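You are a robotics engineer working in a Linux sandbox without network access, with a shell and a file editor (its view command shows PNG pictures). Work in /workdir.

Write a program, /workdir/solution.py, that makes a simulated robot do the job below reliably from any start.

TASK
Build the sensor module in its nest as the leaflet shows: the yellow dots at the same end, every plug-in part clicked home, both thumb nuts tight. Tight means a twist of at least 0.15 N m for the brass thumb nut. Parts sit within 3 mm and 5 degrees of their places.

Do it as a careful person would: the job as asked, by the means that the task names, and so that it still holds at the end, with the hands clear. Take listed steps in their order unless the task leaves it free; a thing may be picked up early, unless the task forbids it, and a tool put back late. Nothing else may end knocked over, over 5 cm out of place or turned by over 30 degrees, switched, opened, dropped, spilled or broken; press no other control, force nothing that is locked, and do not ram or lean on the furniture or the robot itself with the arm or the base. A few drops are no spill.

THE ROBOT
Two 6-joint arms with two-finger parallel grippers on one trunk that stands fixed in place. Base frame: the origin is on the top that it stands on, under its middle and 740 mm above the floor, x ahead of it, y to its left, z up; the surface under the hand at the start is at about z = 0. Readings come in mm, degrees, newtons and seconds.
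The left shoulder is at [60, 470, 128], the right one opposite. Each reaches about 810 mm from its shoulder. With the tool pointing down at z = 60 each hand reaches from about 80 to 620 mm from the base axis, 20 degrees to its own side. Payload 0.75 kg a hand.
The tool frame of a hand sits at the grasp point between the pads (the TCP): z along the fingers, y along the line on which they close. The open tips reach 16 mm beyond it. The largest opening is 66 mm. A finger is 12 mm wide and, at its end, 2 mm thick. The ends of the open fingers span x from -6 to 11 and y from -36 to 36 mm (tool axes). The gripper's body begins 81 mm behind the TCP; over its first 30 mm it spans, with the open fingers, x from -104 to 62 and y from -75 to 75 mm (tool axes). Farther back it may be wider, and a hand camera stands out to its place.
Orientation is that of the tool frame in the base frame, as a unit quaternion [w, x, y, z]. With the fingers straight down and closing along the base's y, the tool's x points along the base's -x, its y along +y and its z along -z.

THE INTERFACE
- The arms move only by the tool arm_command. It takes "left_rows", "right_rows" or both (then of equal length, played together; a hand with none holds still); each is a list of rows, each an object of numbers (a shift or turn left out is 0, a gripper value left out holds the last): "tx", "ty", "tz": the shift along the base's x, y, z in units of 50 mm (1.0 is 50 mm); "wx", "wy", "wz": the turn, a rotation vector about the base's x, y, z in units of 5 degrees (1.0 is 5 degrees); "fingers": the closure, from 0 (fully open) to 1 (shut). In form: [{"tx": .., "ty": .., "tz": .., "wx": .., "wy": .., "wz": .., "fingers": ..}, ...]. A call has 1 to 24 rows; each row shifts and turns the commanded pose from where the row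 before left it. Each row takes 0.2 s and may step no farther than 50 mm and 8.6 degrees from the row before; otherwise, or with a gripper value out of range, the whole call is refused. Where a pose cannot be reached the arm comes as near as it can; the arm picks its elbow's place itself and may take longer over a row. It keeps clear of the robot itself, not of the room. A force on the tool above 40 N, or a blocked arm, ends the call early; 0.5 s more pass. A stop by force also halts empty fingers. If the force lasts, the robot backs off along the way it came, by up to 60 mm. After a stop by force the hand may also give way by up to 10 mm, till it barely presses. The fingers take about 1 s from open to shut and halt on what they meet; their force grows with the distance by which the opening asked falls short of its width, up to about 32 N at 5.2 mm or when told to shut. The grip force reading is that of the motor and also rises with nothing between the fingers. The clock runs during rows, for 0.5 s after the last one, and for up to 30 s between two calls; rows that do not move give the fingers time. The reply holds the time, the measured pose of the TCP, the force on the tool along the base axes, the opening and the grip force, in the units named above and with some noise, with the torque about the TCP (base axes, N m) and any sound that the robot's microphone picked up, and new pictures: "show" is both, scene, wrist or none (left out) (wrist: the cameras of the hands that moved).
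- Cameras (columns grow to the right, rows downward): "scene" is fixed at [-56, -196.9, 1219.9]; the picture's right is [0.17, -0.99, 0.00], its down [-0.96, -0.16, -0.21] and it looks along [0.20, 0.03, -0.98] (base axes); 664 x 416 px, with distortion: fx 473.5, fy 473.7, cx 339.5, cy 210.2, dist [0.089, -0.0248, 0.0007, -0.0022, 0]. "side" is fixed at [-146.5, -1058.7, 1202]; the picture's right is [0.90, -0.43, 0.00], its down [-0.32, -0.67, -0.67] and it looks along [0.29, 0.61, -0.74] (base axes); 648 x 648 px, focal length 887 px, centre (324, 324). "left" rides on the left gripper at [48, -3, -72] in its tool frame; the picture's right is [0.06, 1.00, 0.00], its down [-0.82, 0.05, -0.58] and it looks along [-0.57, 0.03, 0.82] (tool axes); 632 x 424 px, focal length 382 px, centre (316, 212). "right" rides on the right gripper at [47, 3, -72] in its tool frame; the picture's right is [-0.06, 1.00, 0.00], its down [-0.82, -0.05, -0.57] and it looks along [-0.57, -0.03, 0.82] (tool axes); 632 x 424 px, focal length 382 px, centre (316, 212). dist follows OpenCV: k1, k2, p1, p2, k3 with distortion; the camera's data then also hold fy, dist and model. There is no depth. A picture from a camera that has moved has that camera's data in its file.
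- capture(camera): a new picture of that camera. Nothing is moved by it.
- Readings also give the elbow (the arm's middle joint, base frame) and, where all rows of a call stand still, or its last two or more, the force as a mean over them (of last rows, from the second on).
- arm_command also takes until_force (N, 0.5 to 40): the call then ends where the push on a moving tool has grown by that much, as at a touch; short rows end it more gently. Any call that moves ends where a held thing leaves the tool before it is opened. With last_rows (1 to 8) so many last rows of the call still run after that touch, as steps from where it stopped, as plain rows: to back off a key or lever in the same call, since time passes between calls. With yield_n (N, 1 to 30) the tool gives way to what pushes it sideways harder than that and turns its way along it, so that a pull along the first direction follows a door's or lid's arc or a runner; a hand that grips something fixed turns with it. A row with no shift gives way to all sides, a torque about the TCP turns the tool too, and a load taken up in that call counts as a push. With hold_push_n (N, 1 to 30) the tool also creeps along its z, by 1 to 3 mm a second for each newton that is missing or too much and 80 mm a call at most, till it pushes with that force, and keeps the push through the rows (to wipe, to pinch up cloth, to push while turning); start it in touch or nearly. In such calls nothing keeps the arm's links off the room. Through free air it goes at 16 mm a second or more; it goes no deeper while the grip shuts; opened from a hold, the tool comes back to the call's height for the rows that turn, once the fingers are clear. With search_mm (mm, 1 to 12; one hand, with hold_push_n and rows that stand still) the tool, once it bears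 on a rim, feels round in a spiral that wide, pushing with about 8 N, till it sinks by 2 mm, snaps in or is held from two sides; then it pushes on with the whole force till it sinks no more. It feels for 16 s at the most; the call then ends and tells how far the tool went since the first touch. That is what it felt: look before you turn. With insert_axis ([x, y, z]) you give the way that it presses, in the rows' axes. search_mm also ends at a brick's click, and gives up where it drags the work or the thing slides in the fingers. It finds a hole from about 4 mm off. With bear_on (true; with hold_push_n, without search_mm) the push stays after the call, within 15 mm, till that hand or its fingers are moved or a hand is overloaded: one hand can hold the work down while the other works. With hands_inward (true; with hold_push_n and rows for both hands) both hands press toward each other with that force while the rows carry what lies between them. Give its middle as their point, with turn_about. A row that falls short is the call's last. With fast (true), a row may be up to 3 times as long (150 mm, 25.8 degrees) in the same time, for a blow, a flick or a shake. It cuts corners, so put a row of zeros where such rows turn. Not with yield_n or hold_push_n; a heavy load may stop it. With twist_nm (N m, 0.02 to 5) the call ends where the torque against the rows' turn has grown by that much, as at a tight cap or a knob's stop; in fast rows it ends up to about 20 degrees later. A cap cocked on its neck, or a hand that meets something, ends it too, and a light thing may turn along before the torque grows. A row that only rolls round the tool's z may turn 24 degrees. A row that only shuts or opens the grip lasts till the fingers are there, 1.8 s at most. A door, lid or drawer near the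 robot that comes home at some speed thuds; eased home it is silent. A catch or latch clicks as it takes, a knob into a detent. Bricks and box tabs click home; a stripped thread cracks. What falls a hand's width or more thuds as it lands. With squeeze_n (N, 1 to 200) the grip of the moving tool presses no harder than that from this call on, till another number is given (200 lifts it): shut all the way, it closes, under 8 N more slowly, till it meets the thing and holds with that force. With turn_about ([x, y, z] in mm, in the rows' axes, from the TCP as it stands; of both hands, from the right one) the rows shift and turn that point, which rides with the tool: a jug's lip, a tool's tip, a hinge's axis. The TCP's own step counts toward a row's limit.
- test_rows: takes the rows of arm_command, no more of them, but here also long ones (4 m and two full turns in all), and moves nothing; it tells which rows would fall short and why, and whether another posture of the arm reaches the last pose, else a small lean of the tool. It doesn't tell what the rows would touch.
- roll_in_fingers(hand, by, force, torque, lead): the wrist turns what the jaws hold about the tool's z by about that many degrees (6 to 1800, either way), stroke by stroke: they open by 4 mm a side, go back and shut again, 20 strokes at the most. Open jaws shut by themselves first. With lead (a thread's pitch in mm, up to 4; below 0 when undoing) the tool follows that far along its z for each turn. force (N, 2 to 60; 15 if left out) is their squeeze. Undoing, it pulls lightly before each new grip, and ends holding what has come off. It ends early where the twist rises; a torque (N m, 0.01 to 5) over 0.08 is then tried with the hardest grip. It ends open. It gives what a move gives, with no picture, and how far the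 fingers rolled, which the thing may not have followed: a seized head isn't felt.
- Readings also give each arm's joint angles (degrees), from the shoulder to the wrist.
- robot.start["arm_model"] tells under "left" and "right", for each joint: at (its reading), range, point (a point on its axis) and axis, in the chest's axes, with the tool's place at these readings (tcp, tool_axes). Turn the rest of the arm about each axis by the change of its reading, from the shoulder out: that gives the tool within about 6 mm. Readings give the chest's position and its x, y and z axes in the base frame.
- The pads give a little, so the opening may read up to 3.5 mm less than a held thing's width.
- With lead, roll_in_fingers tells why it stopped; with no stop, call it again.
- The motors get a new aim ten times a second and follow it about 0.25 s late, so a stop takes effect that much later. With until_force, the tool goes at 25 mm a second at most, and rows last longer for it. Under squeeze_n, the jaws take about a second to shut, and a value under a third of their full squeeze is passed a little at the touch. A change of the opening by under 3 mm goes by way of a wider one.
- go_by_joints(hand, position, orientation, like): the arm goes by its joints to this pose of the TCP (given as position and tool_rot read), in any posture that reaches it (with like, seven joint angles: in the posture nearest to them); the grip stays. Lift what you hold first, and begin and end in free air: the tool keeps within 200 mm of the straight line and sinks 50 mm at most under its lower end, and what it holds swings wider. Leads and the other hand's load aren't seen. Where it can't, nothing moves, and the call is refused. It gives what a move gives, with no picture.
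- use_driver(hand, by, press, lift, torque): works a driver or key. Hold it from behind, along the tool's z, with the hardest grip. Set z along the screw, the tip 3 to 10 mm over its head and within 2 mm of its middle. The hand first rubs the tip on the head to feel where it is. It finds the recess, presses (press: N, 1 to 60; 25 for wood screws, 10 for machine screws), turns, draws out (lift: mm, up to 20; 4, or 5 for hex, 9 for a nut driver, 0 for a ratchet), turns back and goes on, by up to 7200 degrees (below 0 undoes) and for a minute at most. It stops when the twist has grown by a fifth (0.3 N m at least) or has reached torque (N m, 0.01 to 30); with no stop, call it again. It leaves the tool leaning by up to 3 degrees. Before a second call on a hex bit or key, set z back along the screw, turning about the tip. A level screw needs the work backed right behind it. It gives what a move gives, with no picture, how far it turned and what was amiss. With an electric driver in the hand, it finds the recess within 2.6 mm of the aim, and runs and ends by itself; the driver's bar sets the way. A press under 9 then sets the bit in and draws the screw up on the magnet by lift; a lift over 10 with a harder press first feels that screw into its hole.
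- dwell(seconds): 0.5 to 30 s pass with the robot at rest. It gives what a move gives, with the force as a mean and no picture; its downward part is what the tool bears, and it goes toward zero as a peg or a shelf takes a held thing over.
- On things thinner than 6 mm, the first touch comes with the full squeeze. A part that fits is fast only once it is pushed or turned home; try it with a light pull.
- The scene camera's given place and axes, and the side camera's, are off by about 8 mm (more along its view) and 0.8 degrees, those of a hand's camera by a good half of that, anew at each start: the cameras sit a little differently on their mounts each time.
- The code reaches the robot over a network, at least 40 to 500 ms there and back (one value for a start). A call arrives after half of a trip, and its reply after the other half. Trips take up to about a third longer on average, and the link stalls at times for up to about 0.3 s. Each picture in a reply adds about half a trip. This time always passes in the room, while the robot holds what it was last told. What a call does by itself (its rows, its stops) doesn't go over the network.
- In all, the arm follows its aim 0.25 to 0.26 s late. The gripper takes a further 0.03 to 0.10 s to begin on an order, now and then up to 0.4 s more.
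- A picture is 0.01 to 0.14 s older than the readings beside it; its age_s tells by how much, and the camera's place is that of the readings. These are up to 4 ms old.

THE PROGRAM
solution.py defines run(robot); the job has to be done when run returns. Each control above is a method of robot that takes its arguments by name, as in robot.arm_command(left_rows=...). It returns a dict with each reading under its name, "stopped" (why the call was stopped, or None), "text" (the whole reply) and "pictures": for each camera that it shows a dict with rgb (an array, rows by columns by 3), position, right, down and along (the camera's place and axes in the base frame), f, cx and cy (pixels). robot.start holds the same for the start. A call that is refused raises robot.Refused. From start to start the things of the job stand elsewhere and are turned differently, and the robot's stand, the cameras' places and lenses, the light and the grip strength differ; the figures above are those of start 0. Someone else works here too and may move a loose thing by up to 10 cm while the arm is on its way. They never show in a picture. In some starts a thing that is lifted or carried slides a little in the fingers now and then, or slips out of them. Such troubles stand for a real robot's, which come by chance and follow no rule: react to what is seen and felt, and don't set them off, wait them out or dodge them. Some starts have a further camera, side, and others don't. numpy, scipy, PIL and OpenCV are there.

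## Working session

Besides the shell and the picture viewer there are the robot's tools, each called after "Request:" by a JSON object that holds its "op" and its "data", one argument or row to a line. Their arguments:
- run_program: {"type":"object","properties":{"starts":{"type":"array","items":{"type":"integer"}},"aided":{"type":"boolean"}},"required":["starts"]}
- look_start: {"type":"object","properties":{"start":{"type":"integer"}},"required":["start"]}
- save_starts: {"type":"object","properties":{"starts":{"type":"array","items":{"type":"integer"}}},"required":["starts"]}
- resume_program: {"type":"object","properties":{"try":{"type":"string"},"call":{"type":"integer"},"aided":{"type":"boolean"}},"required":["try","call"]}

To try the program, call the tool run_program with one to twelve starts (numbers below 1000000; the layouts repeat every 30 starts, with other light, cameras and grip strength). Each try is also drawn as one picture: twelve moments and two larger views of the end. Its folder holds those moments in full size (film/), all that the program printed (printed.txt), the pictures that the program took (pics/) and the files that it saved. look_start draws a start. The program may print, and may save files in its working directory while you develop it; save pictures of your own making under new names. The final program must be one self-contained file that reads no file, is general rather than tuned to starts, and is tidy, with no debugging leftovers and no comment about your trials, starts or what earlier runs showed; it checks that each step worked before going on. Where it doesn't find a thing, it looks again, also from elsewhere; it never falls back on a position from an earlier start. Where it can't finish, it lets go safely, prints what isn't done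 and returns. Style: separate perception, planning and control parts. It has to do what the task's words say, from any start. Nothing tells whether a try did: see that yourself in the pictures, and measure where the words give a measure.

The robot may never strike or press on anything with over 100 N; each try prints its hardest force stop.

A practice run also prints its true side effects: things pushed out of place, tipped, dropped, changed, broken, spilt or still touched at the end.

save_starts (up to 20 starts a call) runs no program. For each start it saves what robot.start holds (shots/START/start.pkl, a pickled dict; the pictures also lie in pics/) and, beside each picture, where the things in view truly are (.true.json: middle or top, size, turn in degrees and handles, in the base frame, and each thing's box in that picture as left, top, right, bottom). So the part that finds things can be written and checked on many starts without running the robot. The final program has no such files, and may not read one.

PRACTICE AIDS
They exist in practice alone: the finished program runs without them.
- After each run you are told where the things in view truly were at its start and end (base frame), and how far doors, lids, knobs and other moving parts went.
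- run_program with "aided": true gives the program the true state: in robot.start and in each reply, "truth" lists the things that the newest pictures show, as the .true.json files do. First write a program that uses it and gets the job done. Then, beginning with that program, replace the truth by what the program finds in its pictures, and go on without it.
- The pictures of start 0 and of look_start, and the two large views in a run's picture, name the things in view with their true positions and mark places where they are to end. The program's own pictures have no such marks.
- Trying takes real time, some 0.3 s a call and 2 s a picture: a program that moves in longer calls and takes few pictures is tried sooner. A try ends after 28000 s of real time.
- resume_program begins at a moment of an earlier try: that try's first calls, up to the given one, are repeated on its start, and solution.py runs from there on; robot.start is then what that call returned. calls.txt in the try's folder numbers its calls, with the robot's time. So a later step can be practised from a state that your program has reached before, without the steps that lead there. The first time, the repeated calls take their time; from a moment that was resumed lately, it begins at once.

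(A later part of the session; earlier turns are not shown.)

Request:
{"op": "run_program", "data": {
  "starts": [115,116,117,118,119,120,121,332,123,124,125,127]
}}

```text
start 115: the program ran to its end; ended at 969 s after 457 calls; force stops 0; side effects: none; picture: runs/045_start115/film.png
truly, at the start (base frame, mm): circuit board middle [148.0, -274.0, 5.0], turned -68.0 degrees; clear cover middle [502.0, -398.0, 28.0], turned 157.0 degrees; spacer middle [480.0, 446.0, 7.0], turned -148.0 degrees; spacer middle [358.0, -28.0, 7.0], turned -24.0 degrees; spacer middle [411.0, 417.0, 15.0], turned -82.0 degrees; spacer middle [283.0, 375.0, 15.0], turned 163.0 degrees; terminal plug middle [339.0, 347.0, 15.0], turned -8.0 degrees; blade fuse middle [135.0, 65.0, 5.0], turned -5.0 degrees; blade fuse middle [399.0, -124.0, 5.0], turned 58.0 degrees; relay middle [314.0, 485.0, 14.0], turned -179.0 degrees; red sensor card middle [248.0, 250.0, 25.0], turned -88.0 degrees; blue sensor card middle [301.0, 402.0, 25.0], turned -88.0 degrees; yellow sensor card middle [243.0, 350.0, 25.0], turned -88.0 degrees; terminal plug middle [257.0, 192.0, 7.0], turned -107.0 degrees; brass thumb nut middle [513.0, 208.0, 8.0], turned -105.0 degrees; brass thumb nut middle [456.0, 162.0, 8.0], turned -115.0 degrees
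truly, at the end (base frame, mm): circuit board middle [269.0, 0.0, 47.0], turned -90.0 degrees; clear cover middle [482.0, -369.0, 29.0], turned 149.0 degrees; spacer middle [285.0, -83.0, 35.0], turned -146.0 degrees; spacer middle [254.0, 84.0, 35.0], turned -54.0 degrees; spacer middle [254.0, -83.0, 35.0], turned 163.0 degrees; spacer middle [285.0, 83.0, 35.0], turned 163.0 degrees; terminal plug middle [268.0, 66.0, 57.0], turned -91.0 degrees; blade fuse middle [268.0, 47.0, 58.0], turned -90.0 degrees; blade fuse middle [268.0, 28.0, 58.0], turned -90.0 degrees; relay middle [269.0, 9.0, 61.0], turned 90.0 degrees; red sensor card middle [269.0, -10.0, 61.0], turned 89.0 degrees; blue sensor card middle [269.0, -29.0, 61.0], turned 90.0 degrees; yellow sensor card middle [268.0, -48.0, 61.0], turned 89.0 degrees; terminal plug middle [268.0, -67.0, 56.0], turned 90.0 degrees; brass thumb nut middle [513.0, 208.0, 8.0], turned -105.0 degrees; brass thumb nut middle [456.0, 162.0, 8.0], turned -115.0 degrees
cover: the right arm stopped: stopped in row 8 (right hand): the held thing left the tool; the commanded pose is now the measured one
cover: the fingers closed to 52 mm on the cover
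cover: the fingers closed to 52 mm on the cover
cover: the cover isn't where it was seen
cover: the fingers closed to 52 mm on the cover
cover: the fingers closed to 52 mm on the cover
cover: the fingers closed to 52 mm on the cover
cover: the fingers closed to 52 mm on the cover
cover: the fingers closed to 53 mm on the cover
cover: the fingers closed to 52 mm on the cover
Stopped: the cover can't be put in. Not done: cover, nut, nut.

start 116: the program ran to its end; ended at 801 s after 374 calls; force stops 0; side effects: none; picture: runs/045_start116/film.png
truly, at the start (base frame, mm): circuit board middle [110.0, -247.0, 5.0], turned -73.0 degrees; clear cover middle [515.0, -345.0, 28.0], turned 136.0 degrees; spacer middle [92.0, 318.0, 7.0], turned 56.0 degrees; spacer middle [274.0, 502.0, 7.0], turned -22.0 degrees; spacer middle [486.0, 470.0, 7.0], turned 52.0 degrees; spacer middle [414.0, 316.0, 15.0], turned -97.0 degrees; terminal plug middle [321.0, 332.0, 20.0], turned 16.0 degrees; blade fuse middle [46.0, 98.0, 5.0], turned 78.0 degrees; blade fuse middle [550.0, 268.0, 5.0], turned -29.0 degrees; relay middle [423.0, 64.0, 16.0], turned -26.0 degrees; red sensor card middle [240.0, 255.0, 25.0], turned -90.0 degrees; blue sensor card middle [300.0, 405.0, 25.0], turned -90.0 degrees; yellow sensor card middle [240.0, 355.0, 25.0], turned -90.0 degrees; terminal plug middle [372.0, 189.0, 7.0], turned -129.0 degrees; brass thumb nut middle [563.0, 389.0, 8.0], turned -58.0 degrees; brass thumb nut middle [477.0, 305.0, 8.0], turned 47.0 degrees
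truly, at the end (base frame, mm): circuit board middle [271.0, 1.0, 47.0], turned -90.0 degrees; clear cover middle [560.0, -306.0, 29.0], turned 122.0 degrees; spacer middle [255.0, 83.0, 35.0], turned 44.0 degrees; spacer middle [286.0, 84.0, 35.0], turned -117.0 degrees; spacer middle [286.0, -82.0, 35.0], turned -153.0 degrees; spacer middle [255.0, -82.0, 35.0], turned -21.0 degrees; terminal plug middle [271.0, 68.0, 57.0], turned 90.0 degrees; blade fuse middle [271.0, 30.0, 58.0], turned -90.0 degrees; blade fuse middle [271.0, 49.0, 58.0], turned -90.0 degrees; relay middle [271.0, 11.0, 61.0], turned -90.0 degrees; red sensor card middle [271.0, -8.0, 62.0], turned 89.0 degrees; blue sensor card middle [271.0, -27.0, 61.0], turned 90.0 degrees; yellow sensor card middle [271.0, -46.0, 61.0], turned 89.0 degrees; terminal plug middle [271.0, -65.0, 57.0], turned -91.0 degrees; brass thumb nut middle [563.0, 389.0, 8.0], turned -58.0 degrees; brass thumb nut middle [477.0, 305.0, 8.0], turned 47.0 degrees
cover: the right arm stopped: stopped in row 11 (right hand): the held thing left the tool; the commanded pose is now the measured one
cover: the fingers closed to 53 mm on the cover
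cover: the fingers closed to 53 mm on the cover
cover: the fingers closed to 53 mm on the cover
cover: the fingers closed to 53 mm on the cover
cover: the fingers closed to 52 mm on the cover
cover: the fingers closed to 52 mm on the cover
cover: the fingers closed to 52 mm on the cover
cover: no grasp brings the cover to its place
cover: no grasp brings the cover to its place
Stopped: the cover can't be put in. Not done: cover, nut, nut.

start 117: the program ran to its end; ended at 1198 s after 458 calls; force stops 0; side effects: none; picture: runs/045_start117/film.png
truly, at the start (base frame, mm): circuit board middle [109.0, -228.0, 5.0], turned -124.0 degrees; clear cover middle [392.0, -195.0, 28.0], turned -72.0 degrees; spacer middle [134.0, 269.0, 7.0], turned -134.0 degrees; spacer middle [226.0, 290.0, 7.0], turned -151.0 degrees; spacer middle [346.0, 11.0, 7.0], turned 124.0 degrees; spacer middle [182.0, -42.0, 7.0], turned -124.0 degrees; terminal plug middle [372.0, 407.0, 20.0], turned -51.0 degrees; blade fuse middle [102.0, 14.0, 5.0], turned 14.0 degrees; blade fuse middle [407.0, 63.0, 5.0], turned 158.0 degrees; relay middle [154.0, 346.0, 16.0], turned 129.0 degrees; red sensor card middle [285.0, 224.0, 25.0], turned -90.0 degrees; blue sensor card middle [345.0, 374.0, 25.0], turned -90.0 degrees; yellow sensor card middle [285.0, 324.0, 25.0], turned -90.0 degrees; terminal plug middle [345.0, 274.0, 21.0], turned -90.0 degrees; brass thumb nut middle [419.0, 372.0, 16.0], turned 162.0 degrees; brass thumb nut middle [452.0, 222.0, 16.0], turned 48.0 degrees
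truly, at the end (base frame, mm): circuit board middle [269.0, -49.0, 47.0], turned -90.0 degrees; clear cover middle [270.0, -49.0, 55.0], turned 90.0 degrees; spacer middle [255.0, -132.0, 35.0], turned 44.0 degrees; spacer middle [284.0, -132.0, 35.0], turned 57.0 degrees; spacer middle [255.0, 34.0, 35.0], turned 44.0 degrees; spacer middle [285.0, 33.0, 35.0], turned -93.0 degrees; terminal plug middle [269.0, -115.0, 57.0], turned 89.0 degrees; blade fuse middle [269.0, -1.0, 58.0], turned -90.0 degrees; blade fuse middle [269.0, -20.0, 58.0], turned -90.0 degrees; relay middle [270.0, -39.0, 62.0], turned -90.0 degrees; red sensor card middle [270.0, -58.0, 61.0], turned 89.0 degrees; blue sensor card middle [270.0, -77.0, 61.0], turned -90.0 degrees; yellow sensor card middle [269.0, -96.0, 62.0], turned 90.0 degrees; terminal plug middle [269.0, 18.0, 57.0], turned -90.0 degrees; brass thumb nut middle [271.0, 83.0, 41.0], turned 46.0 degrees; brass thumb nut middle [269.0, -181.0, 41.0], turned 74.0 degrees
nut: the left arm stopped: stopped in row 22 (left hand): the held thing left the tool; the commanded pose is now the measured one

start 118: the program ran to its end; ended at 1218 s after 452 calls; force stops 0; side effects: none; picture: runs/045_start118/film.png
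truly, at the start (base frame, mm): circuit board middle [279.0, -353.0, 17.0], turned -2.0 degrees; clear cover middle [451.0, -507.0, 28.0], turned 86.0 degrees; spacer middle [410.0, 74.0, 7.0], turned 175.0 degrees; spacer middle [409.0, 280.0, 15.0], turned -13.0 degrees; spacer middle [178.0, 2.0, 7.0], turned 170.0 degrees; spacer middle [432.0, -73.0, 7.0], turned -49.0 degrees; terminal plug middle [244.0, 381.0, 12.0], turned 123.0 degrees; blade fuse middle [139.0, 176.0, 5.0], turned 77.0 degrees; blade fuse middle [361.0, -135.0, 5.0], turned 109.0 degrees; relay middle [440.0, 6.0, 16.0], turned 112.0 degrees; red sensor card middle [240.0, 155.0, 25.0], turned -90.0 degrees; blue sensor card middle [300.0, 305.0, 25.0], turned -90.0 degrees; yellow sensor card middle [240.0, 255.0, 25.0], turned -90.0 degrees; terminal plug middle [82.0, 129.0, 12.0], turned -30.0 degrees; brass thumb nut middle [409.0, 239.0, 16.0], turned -36.0 degrees; brass thumb nut middle [396.0, 185.0, 16.0], turned -90.0 degrees
truly, at the end (base frame, mm): circuit board middle [269.0, -99.0, 47.0], turned -90.0 degrees; clear cover middle [269.0, -99.0, 55.0], turned -90.0 degrees; spacer middle [254.0, -182.0, 35.0], turned -18.0 degrees; spacer middle [285.0, -17.0, 35.0], turned 178.0 degrees; spacer middle [256.0, -17.0, 35.0], turned 139.0 degrees; spacer middle [284.0, -182.0, 35.0], turned 76.0 degrees; terminal plug middle [269.0, -165.0, 57.0], turned -91.0 degrees; blade fuse middle [270.0, -71.0, 58.0], turned -90.0 degrees; blade fuse middle [269.0, -52.0, 58.0], turned -90.0 degrees; relay middle [270.0, -90.0, 61.0], turned 89.0 degrees; red sensor card middle [269.0, -109.0, 61.0], turned 89.0 degrees; blue sensor card middle [269.0, -128.0, 61.0], turned -91.0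 degrees; yellow sensor card middle [269.0, -147.0, 62.0], turned 89.0 degrees; terminal plug middle [270.0, -33.0, 57.0], turned -91.0 degrees; brass thumb nut middle [271.0, 33.0, 41.0], turned -165.0 degrees; brass thumb nut middle [269.0, -231.0, 41.0], turned -107.0 degrees

start 119: the program ran to its end; ended at 1165 s after 491 calls; force stops 0; side effects: none; picture: runs/045_start119/film.png
truly, at the start (base frame, mm): circuit board middle [400.0, -239.0, 5.0], turned 78.0 degrees; clear cover middle [456.0, -502.0, 28.0], turned -28.0 degrees; spacer middle [383.0, 33.0, 7.0], turned -155.0 degrees; spacer middle [358.0, -18.0, 7.0], turned -112.0 degrees; spacer middle [552.0, 228.0, 7.0], turned -151.0 degrees; spacer middle [284.0, 363.0, 7.0], turned 150.0 degrees; terminal plug middle [321.0, 272.0, 20.0], turned 156.0 degrees; blade fuse middle [367.0, 397.0, 5.0], turned 163.0 degrees; blade fuse middle [176.0, -53.0, 5.0], turned -106.0 degrees; relay middle [154.0, 235.0, 16.0], turned -138.0 degrees; red sensor card middle [240.0, 155.0, 25.0], turned -90.0 degrees; blue sensor card middle [300.0, 305.0, 25.0], turned -90.0 degrees; yellow sensor card middle [240.0, 255.0, 25.0], turned -90.0 degrees; terminal plug middle [55.0, 71.0, 12.0], turned -132.0 degrees; brass thumb nut middle [373.0, 286.0, 16.0], turned 149.0 degrees; brass thumb nut middle [387.0, 240.0, 16.0], turned -51.0 degrees
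truly, at the end (base frame, mm): circuit board middle [270.0, -100.0, 47.0], turned -90.0 degrees; clear cover middle [271.0, -100.0, 56.0], turned 90.0 degrees; spacer middle [285.0, -182.0, 35.0], turned -99.0 degrees; terminal plug middle [270.0, -34.0, 57.0], turned -91.0 degrees; blade fuse middle [269.0, -71.0, 58.0], turned -90.0 degrees; blade fuse middle [270.0, -52.0, 58.0], turned -90.0 degrees; relay middle [269.0, -90.0, 62.0], turned 89.0 degrees; red sensor card middle [269.0, -109.0, 61.0], turned 89.0 degrees; blue sensor card middle [270.0, -128.0, 61.0], turned 89.0 degrees; yellow sensor card middle [270.0, -147.0, 61.0], turned 89.0 degrees; terminal plug middle [269.0, -166.0, 57.0], turned 89.0 degrees; brass thumb nut middle [271.0, 33.0, 41.0], turned 80.0 degrees; brass thumb nut middle [270.0, -231.0, 41.0], turned -24.0 degrees; board rest middle [250.0, -430.0, 7.0], turned -90.0 degrees; kit board middle [312.0, 234.0, 8.0], turned -91.0 degrees
spacer: the spacer isn't where it was seen

start 120: the program ran to its end; ended at 1228 s after 515 calls; force stops 0; side effects: none; picture: runs/045_start120/film.png
truly, at the start (base frame, mm): circuit board middle [89.0, -280.0, 5.0], turned -172.0 degrees; clear cover middle [415.0, -524.0, 28.0], turned -89.0 degrees; spacer middle [430.0, 93.0, 7.0], turned 147.0 degrees; spacer middle [168.0, 64.0, 7.0], turned -165.0 degrees; spacer middle [284.0, 397.0, 7.0], turned 35.0 degrees; spacer middle [475.0, 244.0, 7.0], turned -13.0 degrees; terminal plug middle [244.0, 280.0, 15.0], turned 59.0 degrees; blade fuse middle [381.0, -90.0, 5.0], turned 113.0 degrees; blade fuse middle [146.0, -94.0, 5.0], turned 145.0 degrees; relay middle [164.0, -147.0, 16.0], turned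 -65.0 degrees; red sensor card middle [237.0, 159.0, 25.0], turned -92.0 degrees; blue sensor card middle [301.0, 308.0, 25.0], turned -92.0 degrees; yellow sensor card middle [239.0, 259.0, 25.0], turned -92.0 degrees; terminal plug middle [62.0, 175.0, 12.0], turned -12.0 degrees; brass thumb nut middle [387.0, 301.0, 16.0], turned 164.0 degrees; brass thumb nut middle [352.0, 180.0, 16.0], turned -28.0 degrees
truly, at the end (base frame, mm): circuit board middle [270.0, -99.0, 47.0], turned -90.0 degrees; clear cover middle [270.0, -100.0, 55.0], turned 90.0 degrees; spacer middle [255.0, -182.0, 35.0], turned 166.0 degrees; spacer middle [285.0, -16.0, 35.0], turned 132.0 degrees; spacer middle [256.0, -16.0, 35.0], turned -79.0 degrees; spacer middle [285.0, -182.0, 35.0], turned -124.0 degrees; terminal plug middle [270.0, -33.0, 57.0], turned 90.0 degrees; blade fuse middle [270.0, -52.0, 58.0], turned -90.0 degrees; blade fuse middle [270.0, -71.0, 58.0], turned -90.0 degrees; relay middle [270.0, -90.0, 61.0], turned -90.0 degrees; red sensor card middle [270.0, -109.0, 61.0], turned 89.0 degrees; blue sensor card middle [270.0, -128.0, 61.0], turned 89.0 degrees; yellow sensor card middle [270.0, -147.0, 61.0], turned 90.0 degrees; terminal plug middle [270.0, -166.0, 57.0], turned 90.0 degrees; brass thumb nut middle [271.0, -231.0, 41.0], turned -139.0 degrees; brass thumb nut middle [271.0, 33.0, 41.0], turned -68.0 degrees
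spacer: the spacer isn't where it was seen

start 121: the program ran to its end; ended at 1237 s after 469 calls; force stops 0; side effects: none; picture: runs/045_start121/film.png
truly, at the start (base frame, mm): circuit board middle [22.0, -265.0, 5.0], turned -149.0 degrees; clear cover middle [330.0, -478.0, 28.0], turned -88.0 degrees; spacer middle [533.0, 148.0, 7.0], turned 42.0 degrees; spacer middle [368.0, -157.0, 7.0], turned 98.0 degrees; spacer middle [72.0, 197.0, 7.0], turned -34.0 degrees; spacer middle [302.0, -200.0, 7.0], turned -21.0 degrees; terminal plug middle [332.0, 172.0, 20.0], turned 94.0 degrees; blade fuse middle [222.0, 344.0, 5.0], turned 78.0 degrees; blade fuse middle [359.0, 14.0, 5.0], turned 161.0 degrees; relay middle [335.0, 277.0, 24.0], turned -129.0 degrees; red sensor card middle [190.0, 105.0, 25.0], turned -90.0 degrees; blue sensor card middle [250.0, 255.0, 25.0], turned -90.0 degrees; yellow sensor card middle [190.0, 205.0, 25.0], turned -90.0 degrees; terminal plug middle [346.0, 138.0, 20.0], turned 50.0 degrees; brass thumb nut middle [462.0, 82.0, 8.0], turned 147.0 degrees; brass thumb nut middle [368.0, -70.0, 8.0], turned 111.0 degrees
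truly, at the end (base frame, mm): circuit board middle [220.0, -149.0, 47.0], turned -90.0 degrees; clear cover middle [219.0, -150.0, 55.0], turned 90.0 degrees; spacer middle [235.0, -232.0, 35.0], turned -67.0 degrees; spacer middle [236.0, -67.0, 35.0], turned 124.0 degrees; spacer middle [205.0, -232.0, 35.0], turned 16.0 degrees; spacer middle [206.0, -66.0, 35.0], turned 54.0 degrees; terminal plug middle [221.0, -82.0, 57.0], turned 90.0 degrees; blade fuse middle [221.0, -101.0, 58.0], turned -90.0 degrees; blade fuse middle [220.0, -120.0, 58.0], turned -90.0 degrees; relay middle [220.0, -139.0, 61.0], turned -91.0 degrees; red sensor card middle [220.0, -158.0, 61.0], turned -91.0 degrees; blue sensor card middle [220.0, -177.0, 62.0], turned 90.0 degrees; yellow sensor card middle [220.0, -196.0, 61.0], turned -90.0 degrees; terminal plug middle [220.0, -215.0, 58.0], turned 90.0 degrees; brass thumb nut middle [219.0, -281.0, 41.0], turned 166.0 degrees; brass thumb nut middle [221.0, -17.0, 41.0], turned 104.0 degrees
fuse: the left arm stopped: out of reach

start 332: the program ran to its end; ended at 1474 s after 605 calls; force stops 0; side effects: none; picture: runs/045_start332/film.png
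truly, at the start (base frame, mm): circuit board middle [47.0, -293.0, 5.0], turned 24.0 degrees; clear cover middle [374.0, -397.0, 28.0], turned -93.0 degrees; spacer middle [71.0, 68.0, 7.0], turned 140.0 degrees; spacer middle [239.0, 208.0, 16.0], turned 0.0 degrees; spacer middle [231.0, 113.0, 6.0], turned 3.0 degrees; spacer middle [166.0, 231.0, 7.0], turned 40.0 degrees; terminal plug middle [367.0, 289.0, 20.0], turned 148.0 degrees; blade fuse middle [331.0, 408.0, 5.0], turned -10.0 degrees; blade fuse middle [365.0, -1.0, 5.0], turned 73.0 degrees; relay middle [181.0, 383.0, 16.0], turned 19.0 degrees; red sensor card middle [240.0, 155.0, 25.0], turned -90.0 degrees; blue sensor card middle [300.0, 305.0, 25.0], turned -90.0 degrees; yellow sensor card middle [240.0, 255.0, 25.0], turned -90.0 degrees; terminal plug middle [355.0, 224.0, 20.0], turned -169.0 degrees; brass thumb nut middle [482.0, 275.0, 8.0], turned 168.0 degrees; brass thumb nut middle [394.0, 234.0, 16.0], turned 113.0 degrees
truly, at the end (base frame, mm): circuit board middle [269.0, -100.0, 47.0], turned -90.0 degrees; clear cover middle [270.0, -99.0, 55.0], turned 90.0 degrees; spacer middle [254.0, -182.0, 35.0], turned 165.0 degrees; spacer middle [285.0, -17.0, 35.0], turned -145.0 degrees; spacer middle [256.0, -16.0, 35.0], turned -30.0 degrees; terminal plug middle [270.0, -33.0, 57.0], turned -90.0 degrees; blade fuse middle [269.0, -52.0, 58.0], turned -90.0 degrees; blade fuse middle [269.0, -71.0, 58.0], turned -90.0 degrees; relay middle [269.0, -90.0, 61.0], turned 90.0 degrees; red sensor card middle [269.0, -109.0, 61.0], turned 89.0 degrees; blue sensor card middle [270.0, -128.0, 61.0], turned 89.0 degrees; yellow sensor card middle [269.0, -147.0, 61.0], turned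 89.0 degrees; terminal plug middle [269.0, -166.0, 57.0], turned 90.0 degrees; brass thumb nut middle [269.0, -231.0, 41.0], turned 165.0 degrees; brass thumb nut middle [271.0, 33.0, 41.0], turned 37.0 degrees; board rest middle [250.0, -430.0, 7.0], turned -90.0 degrees
spacer: the spacer has slipped
spacer: the fingers don't get down to the spacer

start 123: the program ran to its end; ended at 1088 s after 485 calls; force stops 0; side effects: none; picture: runs/045_start123/film.png
truly, at the start (base frame, mm): circuit board middle [8.0, -250.0, 5.0], turned 92.0 degrees; clear cover middle [340.0, -293.0, 28.0], turned 96.0 degrees; spacer middle [313.0, 140.0, 7.0], turned 76.0 degrees; spacer middle [371.0, 453.0, 7.0], turned 19.0 degrees; spacer middle [418.0, 104.0, 7.0], turned 147.0 degrees; spacer middle [307.0, -38.0, 7.0], turned -153.0 degrees; terminal plug middle [301.0, 304.0, 20.0], turned -9.0 degrees; blade fuse middle [210.0, 186.0, 13.0], turned 104.0 degrees; blade fuse middle [373.0, -72.0, 5.0], turned 137.0 degrees; relay middle [197.0, 282.0, 24.0], turned -32.0 degrees; red sensor card middle [169.0, 224.0, 25.0], turned -95.0 degrees; blue sensor card middle [243.0, 368.0, 25.0], turned -95.0 degrees; yellow sensor card middle [179.0, 323.0, 25.0], turned -95.0 degrees; terminal plug middle [284.0, 150.0, 7.0], turned 102.0 degrees; brass thumb nut middle [486.0, 298.0, 8.0], turned 171.0 degrees; brass thumb nut middle [362.0, 91.0, 8.0], turned 135.0 degrees
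truly, at the end (base frame, mm): circuit board middle [220.0, -50.0, 47.0], turned -90.0 degrees; clear cover middle [221.0, -50.0, 56.0], turned 90.0 degrees; spacer middle [235.0, -133.0, 35.0], turned -173.0 degrees; spacer middle [236.0, 33.0, 35.0], turned -46.0 degrees; spacer middle [205.0, -132.0, 35.0], turned -18.0 degrees; spacer middle [206.0, 34.0, 35.0], turned 109.0 degrees; terminal plug middle [220.0, 17.0, 57.0], turned 90.0 degrees; blade fuse middle [219.0, -2.0, 58.0], turned -90.0 degrees; blade fuse middle [220.0, -21.0, 58.0], turned -90.0 degrees; relay middle [220.0, -40.0, 62.0], turned 90.0 degrees; red sensor card middle [220.0, -59.0, 61.0], turned 89.0 degrees; blue sensor card middle [219.0, -78.0, 61.0], turned 89.0 degrees; yellow sensor card middle [219.0, -97.0, 61.0], turned 90.0 degrees; terminal plug middle [219.0, -116.0, 58.0], turned -90.0 degrees; brass thumb nut middle [220.0, -181.0, 41.0], turned 132.0 degrees; brass thumb nut middle [221.0, 83.0, 41.0], turned 159.0 degrees

start 124: the program ran to its end; ended at 1112 s after 421 calls; force stops 0; side effects: none; picture: runs/045_start124/film.png
truly, at the start (base frame, mm): circuit board middle [44.0, -223.0, 7.0], turned 26.0 degrees; clear cover middle [473.0, -395.0, 28.0], turned 0.0 degrees; spacer middle [334.0, -41.0, 7.0], turned -155.0 degrees; spacer middle [292.0, 520.0, 7.0], turned 117.0 degrees; spacer middle [182.0, -21.0, 7.0], turned -134.0 degrees; spacer middle [110.0, 50.0, 7.0], turned 40.0 degrees; terminal plug middle [131.0, 330.0, 12.0], turned 131.0 degrees; blade fuse middle [355.0, 390.0, 13.0], turned 108.0 degrees; blade fuse middle [394.0, 132.0, 5.0], turned 42.0 degrees; relay middle [515.0, 471.0, 16.0], turned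 93.0 degrees; red sensor card middle [240.0, 255.0, 25.0], turned -90.0 degrees; blue sensor card middle [300.0, 405.0, 25.0], turned -90.0 degrees; yellow sensor card middle [240.0, 355.0, 25.0], turned -90.0 degrees; terminal plug middle [161.0, 237.0, 12.0], turned -7.0 degrees; brass thumb nut middle [409.0, 363.0, 16.0], turned 61.0 degrees; brass thumb nut middle [331.0, 326.0, 16.0], turned -68.0 degrees
truly, at the end (base frame, mm): circuit board middle [270.0, 1.0, 47.0], turned -90.0 degrees; clear cover middle [270.0, 0.0, 55.0], turned -90.0 degrees; spacer middle [256.0, 83.0, 35.0], turned -111.0 degrees; spacer middle [285.0, -82.0, 35.0], turned -173.0 degrees; spacer middle [285.0, 83.0, 35.0], turned 152.0 degrees; spacer middle [255.0, -82.0, 35.0], turned 19.0 degrees; terminal plug middle [270.0, -65.0, 57.0], turned -91.0 degrees; blade fuse middle [270.0, 30.0, 58.0], turned -90.0 degrees; blade fuse middle [270.0, 49.0, 59.0], turned -90.0 degrees; relay middle [270.0, 11.0, 61.0], turned 90.0 degrees; red sensor card middle [270.0, -8.0, 62.0], turned 90.0 degrees; blue sensor card middle [270.0, -27.0, 62.0], turned 90.0 degrees; yellow sensor card middle [270.0, -46.0, 61.0], turned 89.0 degrees; terminal plug middle [270.0, 67.0, 57.0], turned -90.0 degrees; brass thumb nut middle [270.0, -131.0, 41.0], turned 121.0 degrees; brass thumb nut middle [271.0, 133.0, 41.0], turned -155.0 degrees
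spacer: the spacer isn't where it was seen

start 125: the program ran to its end; ended at 1246 s after 505 calls; force stops 0; side effects: none; picture: runs/045_start125/film.png
truly, at the start (base frame, mm): circuit board middle [100.0, -292.0, 14.0], turned -161.0 degrees; clear cover middle [480.0, -366.0, 28.0], turned -175.0 degrees; spacer middle [432.0, 390.0, 6.0], turned -93.0 degrees; spacer middle [80.0, 226.0, 7.0], turned -130.0 degrees; spacer middle [384.0, -65.0, 7.0], turned -112.0 degrees; spacer middle [253.0, 492.0, 7.0], turned 59.0 degrees; terminal plug middle [382.0, 470.0, 7.0], turned 101.0 degrees; blade fuse middle [210.0, 486.0, 5.0], turned 5.0 degrees; blade fuse middle [469.0, 52.0, 5.0], turned -33.0 degrees; relay middle [310.0, 471.0, 7.0], turned 65.0 degrees; red sensor card middle [240.0, 255.0, 25.0], turned -90.0 degrees; blue sensor card middle [300.0, 405.0, 25.0], turned -90.0 degrees; yellow sensor card middle [240.0, 355.0, 25.0], turned -90.0 degrees; terminal plug middle [300.0, 305.0, 21.0], turned -90.0 degrees; brass thumb nut middle [477.0, 342.0, 8.0], turned 101.0 degrees; brass thumb nut middle [575.0, 223.0, 8.0], turned -47.0 degrees
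truly, at the end (base frame, mm): circuit board middle [270.0, 0.0, 47.0], turned -90.0 degrees; clear cover middle [271.0, 1.0, 55.0], turned 90.0 degrees; spacer middle [285.0, -82.0, 35.0], turned 146.0 degrees; spacer middle [286.0, 83.0, 35.0], turned -152.0 degrees; spacer middle [255.0, -82.0, 35.0], turned -90.0 degrees; spacer middle [256.0, 84.0, 35.0], turned -59.0 degrees; terminal plug middle [270.0, 67.0, 57.0], turned -90.0 degrees; blade fuse middle [270.0, 48.0, 58.0], turned -90.0 degrees; blade fuse middle [270.0, 29.0, 58.0], turned -90.0 degrees; relay middle [270.0, 10.0, 61.0], turned -90.0 degrees; red sensor card middle [270.0, -9.0, 62.0], turned 90.0 degrees; blue sensor card middle [270.0, -28.0, 62.0], turned 90.0 degrees; yellow sensor card middle [270.0, -47.0, 61.0], turned 90.0 degrees; terminal plug middle [270.0, -66.0, 57.0], turned -90.0 degrees; brass thumb nut middle [271.0, 133.0, 41.0], turned -112.0 degrees; brass thumb nut middle [271.0, -131.0, 41.0], turned -90.0 degrees
fuse: the left arm can't reach [224. 486.  20.]
fuse: the left arm can't reach [224. 486.  21.]

start 127: the program ran to its end; ended at 1294 s after 469 calls; force stops 0; side effects: none; picture: runs/045_start127/film.png
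truly, at the start (base frame, mm): circuit board middle [107.0, -205.0, 5.0], turned 100.0 degrees; clear cover middle [348.0, -303.0, 28.0], turned -91.0 degrees; spacer middle [158.0, 641.0, 7.0], turned -118.0 degrees; spacer middle [95.0, 346.0, 7.0], turned -66.0 degrees; spacer middle [231.0, 583.0, 7.0], turned -100.0 degrees; spacer middle [294.0, 564.0, 7.0], turned -123.0 degrees; terminal plug middle [366.0, 439.0, 20.0], turned -88.0 degrees; blade fuse middle [405.0, 242.0, 5.0], turned -43.0 degrees; blade fuse middle [390.0, 42.0, 5.0], turned 5.0 degrees; relay middle [150.0, 202.0, 16.0], turned -10.0 degrees; red sensor card middle [240.0, 355.0, 25.0], turned -90.0 degrees; blue sensor card middle [300.0, 505.0, 25.0], turned -90.0 degrees; yellow sensor card middle [240.0, 455.0, 25.0], turned -90.0 degrees; terminal plug middle [165.0, 278.0, 12.0], turned 29.0 degrees; brass thumb nut middle [396.0, 475.0, 16.0], turned -90.0 degrees; brass thumb nut middle [440.0, 420.0, 12.0], turned -84.0 degrees
truly, at the end (base frame, mm): circuit board middle [270.0, 100.0, 47.0], turned -91.0 degrees; clear cover middle [271.0, 100.0, 55.0], turned 90.0 degrees; spacer middle [256.0, 184.0, 35.0], turned 89.0 degrees; spacer middle [286.0, 183.0, 35.0], turned -83.0 degrees; spacer middle [255.0, 18.0, 35.0], turned 149.0 degrees; spacer middle [285.0, 18.0, 35.0], turned 50.0 degrees; terminal plug middle [270.0, 34.0, 57.0], turned -91.0 degrees; blade fuse middle [271.0, 129.0, 58.0], turned -91.0 degrees; blade fuse middle [271.0, 148.0, 58.0], turned -91.0 degrees; relay middle [271.0, 110.0, 61.0], turned -90.0 degrees; red sensor card middle [270.0, 91.0, 61.0], turned -90.0 degrees; blue sensor card middle [270.0, 72.0, 61.0], turned 90.0 degrees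; yellow sensor card middle [270.0, 53.0, 61.0], turned 88.0 degrees; terminal plug middle [271.0, 167.0, 57.0], turned -91.0 degrees; brass thumb nut middle [270.0, -31.0, 41.0], turned -47.0 degrees; brass thumb nut middle [271.0, 233.0, 41.0], turned 124.0 degrees
cover: the cover has slipped
```

```bash
cd /workdir; for s in 115 116; do echo == $s; ls runs/045_start$s; grep -n -i 'left the tool' runs/045_start$s/calls.txt | cut -c1-200; tail -n 100 runs/045_start$s/calls.txt | cut -c1-150 | head -5; ls runs/045_start$s/pics | tail -3; ls runs/045_start$s/pics | wc -l; done
```

```text
== 115
calls.txt
film
film.png
pics
printed.txt
solution.py
358 736.3 s arm_command
359 737.5 s arm_command
360 738.5 s arm_command
361 739.5 s arm_command
362 741.0 s arm_command
503_right.png
509_right.json
509_right.png
366
== 116
calls.txt
film
film.png
pics
printed.txt
solution.py
275 576.1 s arm_command
276 577.2 s arm_command
277 579.0 s arm_command
278 585.6 s arm_command
279 589.6 s arm_command
424_right.png
425_right.json
425_right.png
308
```

View /workdir/runs/045_start115/film.png

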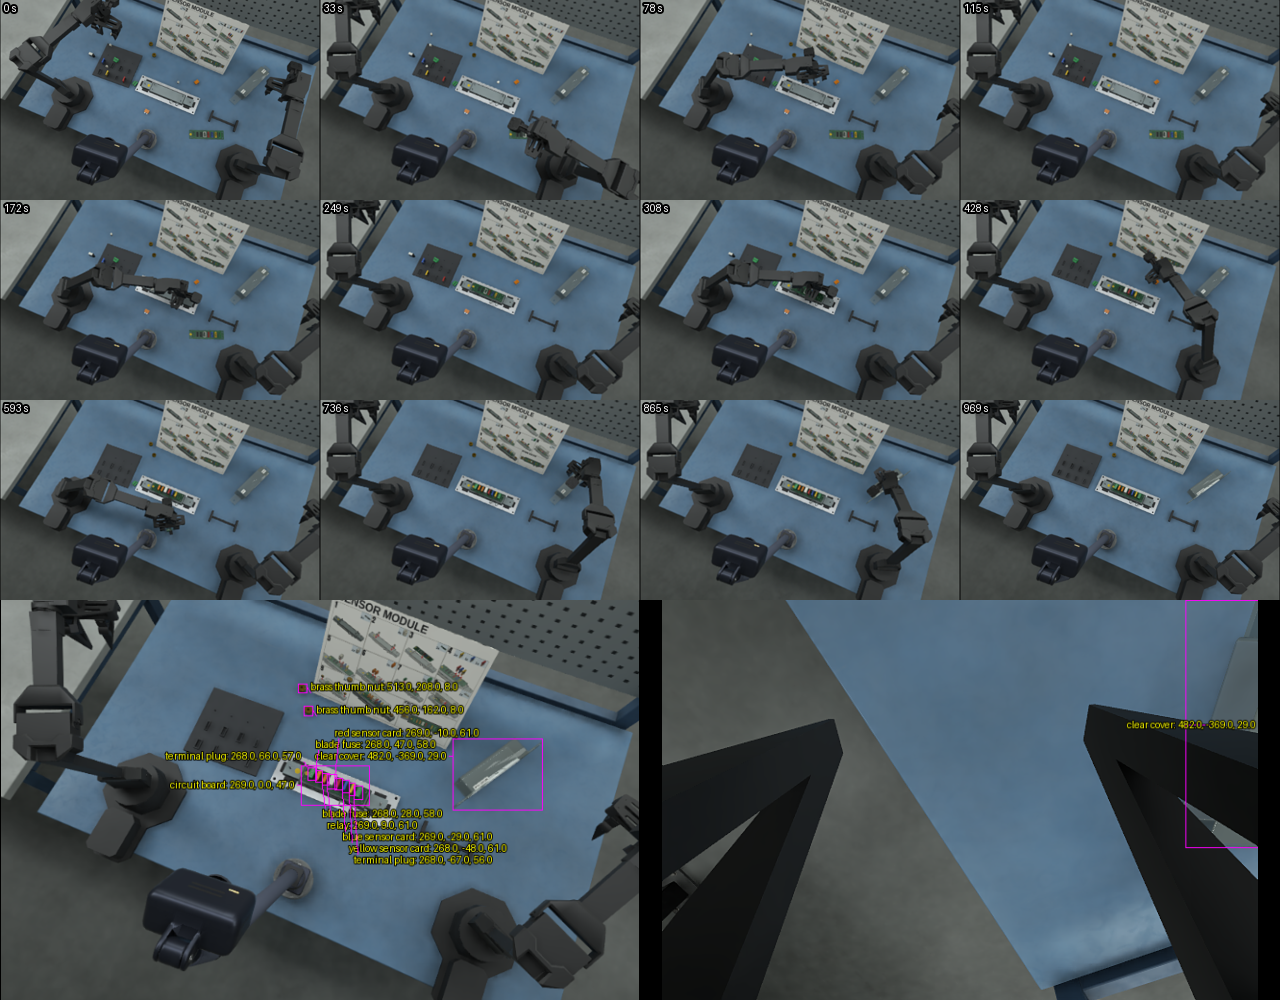

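```bash
cd /workdir && cat mont.py | head -20; sed -n 345,400p runs/045_start115/calls.txt | tr '\n' ';'; echo; ls runs/045_start115/pics/*.png | tail -32 | xargs -n1 basename | tr '\n' ' '; echo; ls runs/045_start116/pics/*.png | tail -28 | xargs -n1 basename | tr '\n' ' '; cat runs/045_start115/pics/509_right.json
```

```text
import sys,cv2,numpy as np,os
def mont(files,out,cols=2,scale=1.0):
    ims=[cv2.imread(f) if isinstance(f,str) else f for f in files]
    ims=[cv2.resize(i,None,fx=scale,fy=scale,interpolation=cv2.INTER_AREA if scale<1 else cv2.INTER_CUBIC) for i in ims]
    H=max(i.shape[0] for i in ims);W=max(i.shape[1] for i in ims)
    rows=(len(ims)+cols-1)//cols
    c=np.zeros((H*rows,W*cols,3),np.uint8)
    for j,im in enumerate(ims):
        y,x=(j//cols)*H,(j%cols)*W
        c[y:y+im.shape[0],x:x+im.shape[1]]=im
        if isinstance(files[j],str): cv2.putText(c,os.path.basename(files[j])[:-4],(x+4,y+14),0,0.45,(0,255,255),1)
    cv2.imwrite(out,c)
if __name__=='__main__':
    mont(sys.argv[4:],sys.argv[1],int(sys.argv[2]),float(sys.argv[3]))
345 707.6 s arm_command;346 708.6 s arm_command;347 710.0 s arm_command;348 714.6 s arm_command;349 715.6 s arm_command;350 716.6 s arm_command;351 717.6 s arm_command;352 718.6 s arm_command;353 719.8 s arm_command;354 721.4 s arm_command;355 724.6 s arm_command;356 728.2 s arm_command;357 733.9 s arm_command;358 736.3 s arm_command;359 737.5 s arm_command;360 738.5 s arm_command;361 739.5 s arm_command;362 741.0 s arm_command;363 742.4 s arm_command;364 745.0 s arm_command;365 746.4 s arm_command;366 747.2 s arm_command;367 748.0 s go_by_joints;368 749.4 s arm_command;369 753.5 s arm_command;370 755.7 s arm_command;371 760.0 s arm_command;372 765.7 s arm_command;373 768.1 s arm_command;374 769.4 s arm_command;375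 770.4 s arm_command;376 771.9 s arm_command;377 773.6 s arm_command;378 776.2 s arm_command;379 782.7 s arm_command;380 783.9 s arm_command;381 789.5 s arm_command;382 792.1 s arm_command;383 793.3 s arm_command;384 794.3 s arm_command;385 795.3 s arm_command;386 796.3 s arm_command;387 797.8 s arm_command;388 799.7 s arm_command;389 802.3 s arm_command;390 808.1 s arm_command;391 809.3 s arm_command;392 813.0 s arm_command;393 815.3 s arm_command;394 817.1 s arm_command;395 821.0 s arm_command;396 827.2 s arm_command;397 829.6 s arm_command;398 833.7 s arm_command;399 838.1 s arm_command;400 839.3 s arm_command;
438_right.png 440_right.png 442_right.png 443_right.png 444_right.png 445_right.png 446_right.png 448_right.png 449_right.png 450_right.png 451_right.png 456_right.png 458_right.png 459_right.png 461_right.png 465_right.png 468_right.png 470_right.png 472_right.png 476_right.png 478_right.png 479_right.png 481_right.png 487_right.png 489_right.png 491_right.png 493_right.png 498_right.png 500_right.png 502_right.png 503_right.png 509_right.png 
368_right.png 371_right.png 373_right.png 374_right.png 375_right.png 378_right.png 380_right.png 381_right.png 383_right.png 387_right.png 389_right.png 390_right.png 392_right.png 395_right.png 397_right.png 398_right.png 399_right.png 403_right.png 405_right.png 406_right.png 407_right.png 412_right.png 414_right.png 415_right.png 417_right.png 422_right.png 424_right.png 425_right.png {"position": [462.7, -353.3, 126.0], "right": [0.5634, 0.8262, 0.0031], "down": [0.7459, -0.5102, 0.428], "along": [0.3552, -0.2388, -0.9038], "f": 382.5, "cx": 316.0, "cy": 212.0, "age_s": 0.032}
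```

```bash
cd /workdir && ls runs/045_start115/pics/*.png | tail -48 | head -18 | xargs -n1 basename | tr '\n' ' '; python mont.py pics/m1.png 4 0.6 $(ls runs/045_start115/pics/*.png | tail -46 | head -16); python mont.py pics/m2.png 4 0.6 $(ls runs/045_start116/pics/*.png | tail -42 | head -16); sed -n 275,320p runs/045_start116/calls.txt | tr '\n' ';'
```

```text
392_right.png 403_right.png 404_right.png 405_right.png 407_right.png 412_right.png 413_right.png 418_right.png 419_right.png 420_right.png 421_right.png 423_right.png 426_right.png 428_right.png 431_right.png 433_right.png 438_right.png 440_right.png 275 576.1 s arm_command;276 577.2 s arm_command;277 579.0 s arm_command;278 585.6 s arm_command;279 589.6 s arm_command;280 591.5 s arm_command;281 592.6 s arm_command;282 593.7 s arm_command;283 595.2 s arm_command;284 596.9 s arm_command;285 602.7 s arm_command;286 605.4 s arm_command;287 611.0 s arm_command;288 612.4 s arm_command;289 613.7 s arm_command;290 614.8 s arm_command;291 615.9 s arm_command;292 617.9 s arm_command;293 622.4 s arm_command;294 624.5 s arm_command;295 626.0 s arm_command;296 630.7 s arm_command;297 631.8 s arm_command;298 632.9 s arm_command;299 634.0 s arm_command;300 635.0 s arm_command;301 636.7 s arm_command;302 639.9 s arm_command;303 643.5 s arm_command;304 649.3 s arm_command;305 651.4 s arm_command;306 652.7 s arm_command;307 653.8 s arm_command;308 654.9 s arm_command;309 656.5 s arm_command;310 658.5 s arm_command;311 661.9 s arm_command;312 662.9 s arm_command;313 663.8 s arm_command;314 664.7 s go_by_joints;315 666.2 s arm_command;316 669.6 s arm_command;317 672.2 s arm_command;318 676.7 s arm_command;319 680.8 s arm_command;320 682.1 s arm_command;
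```

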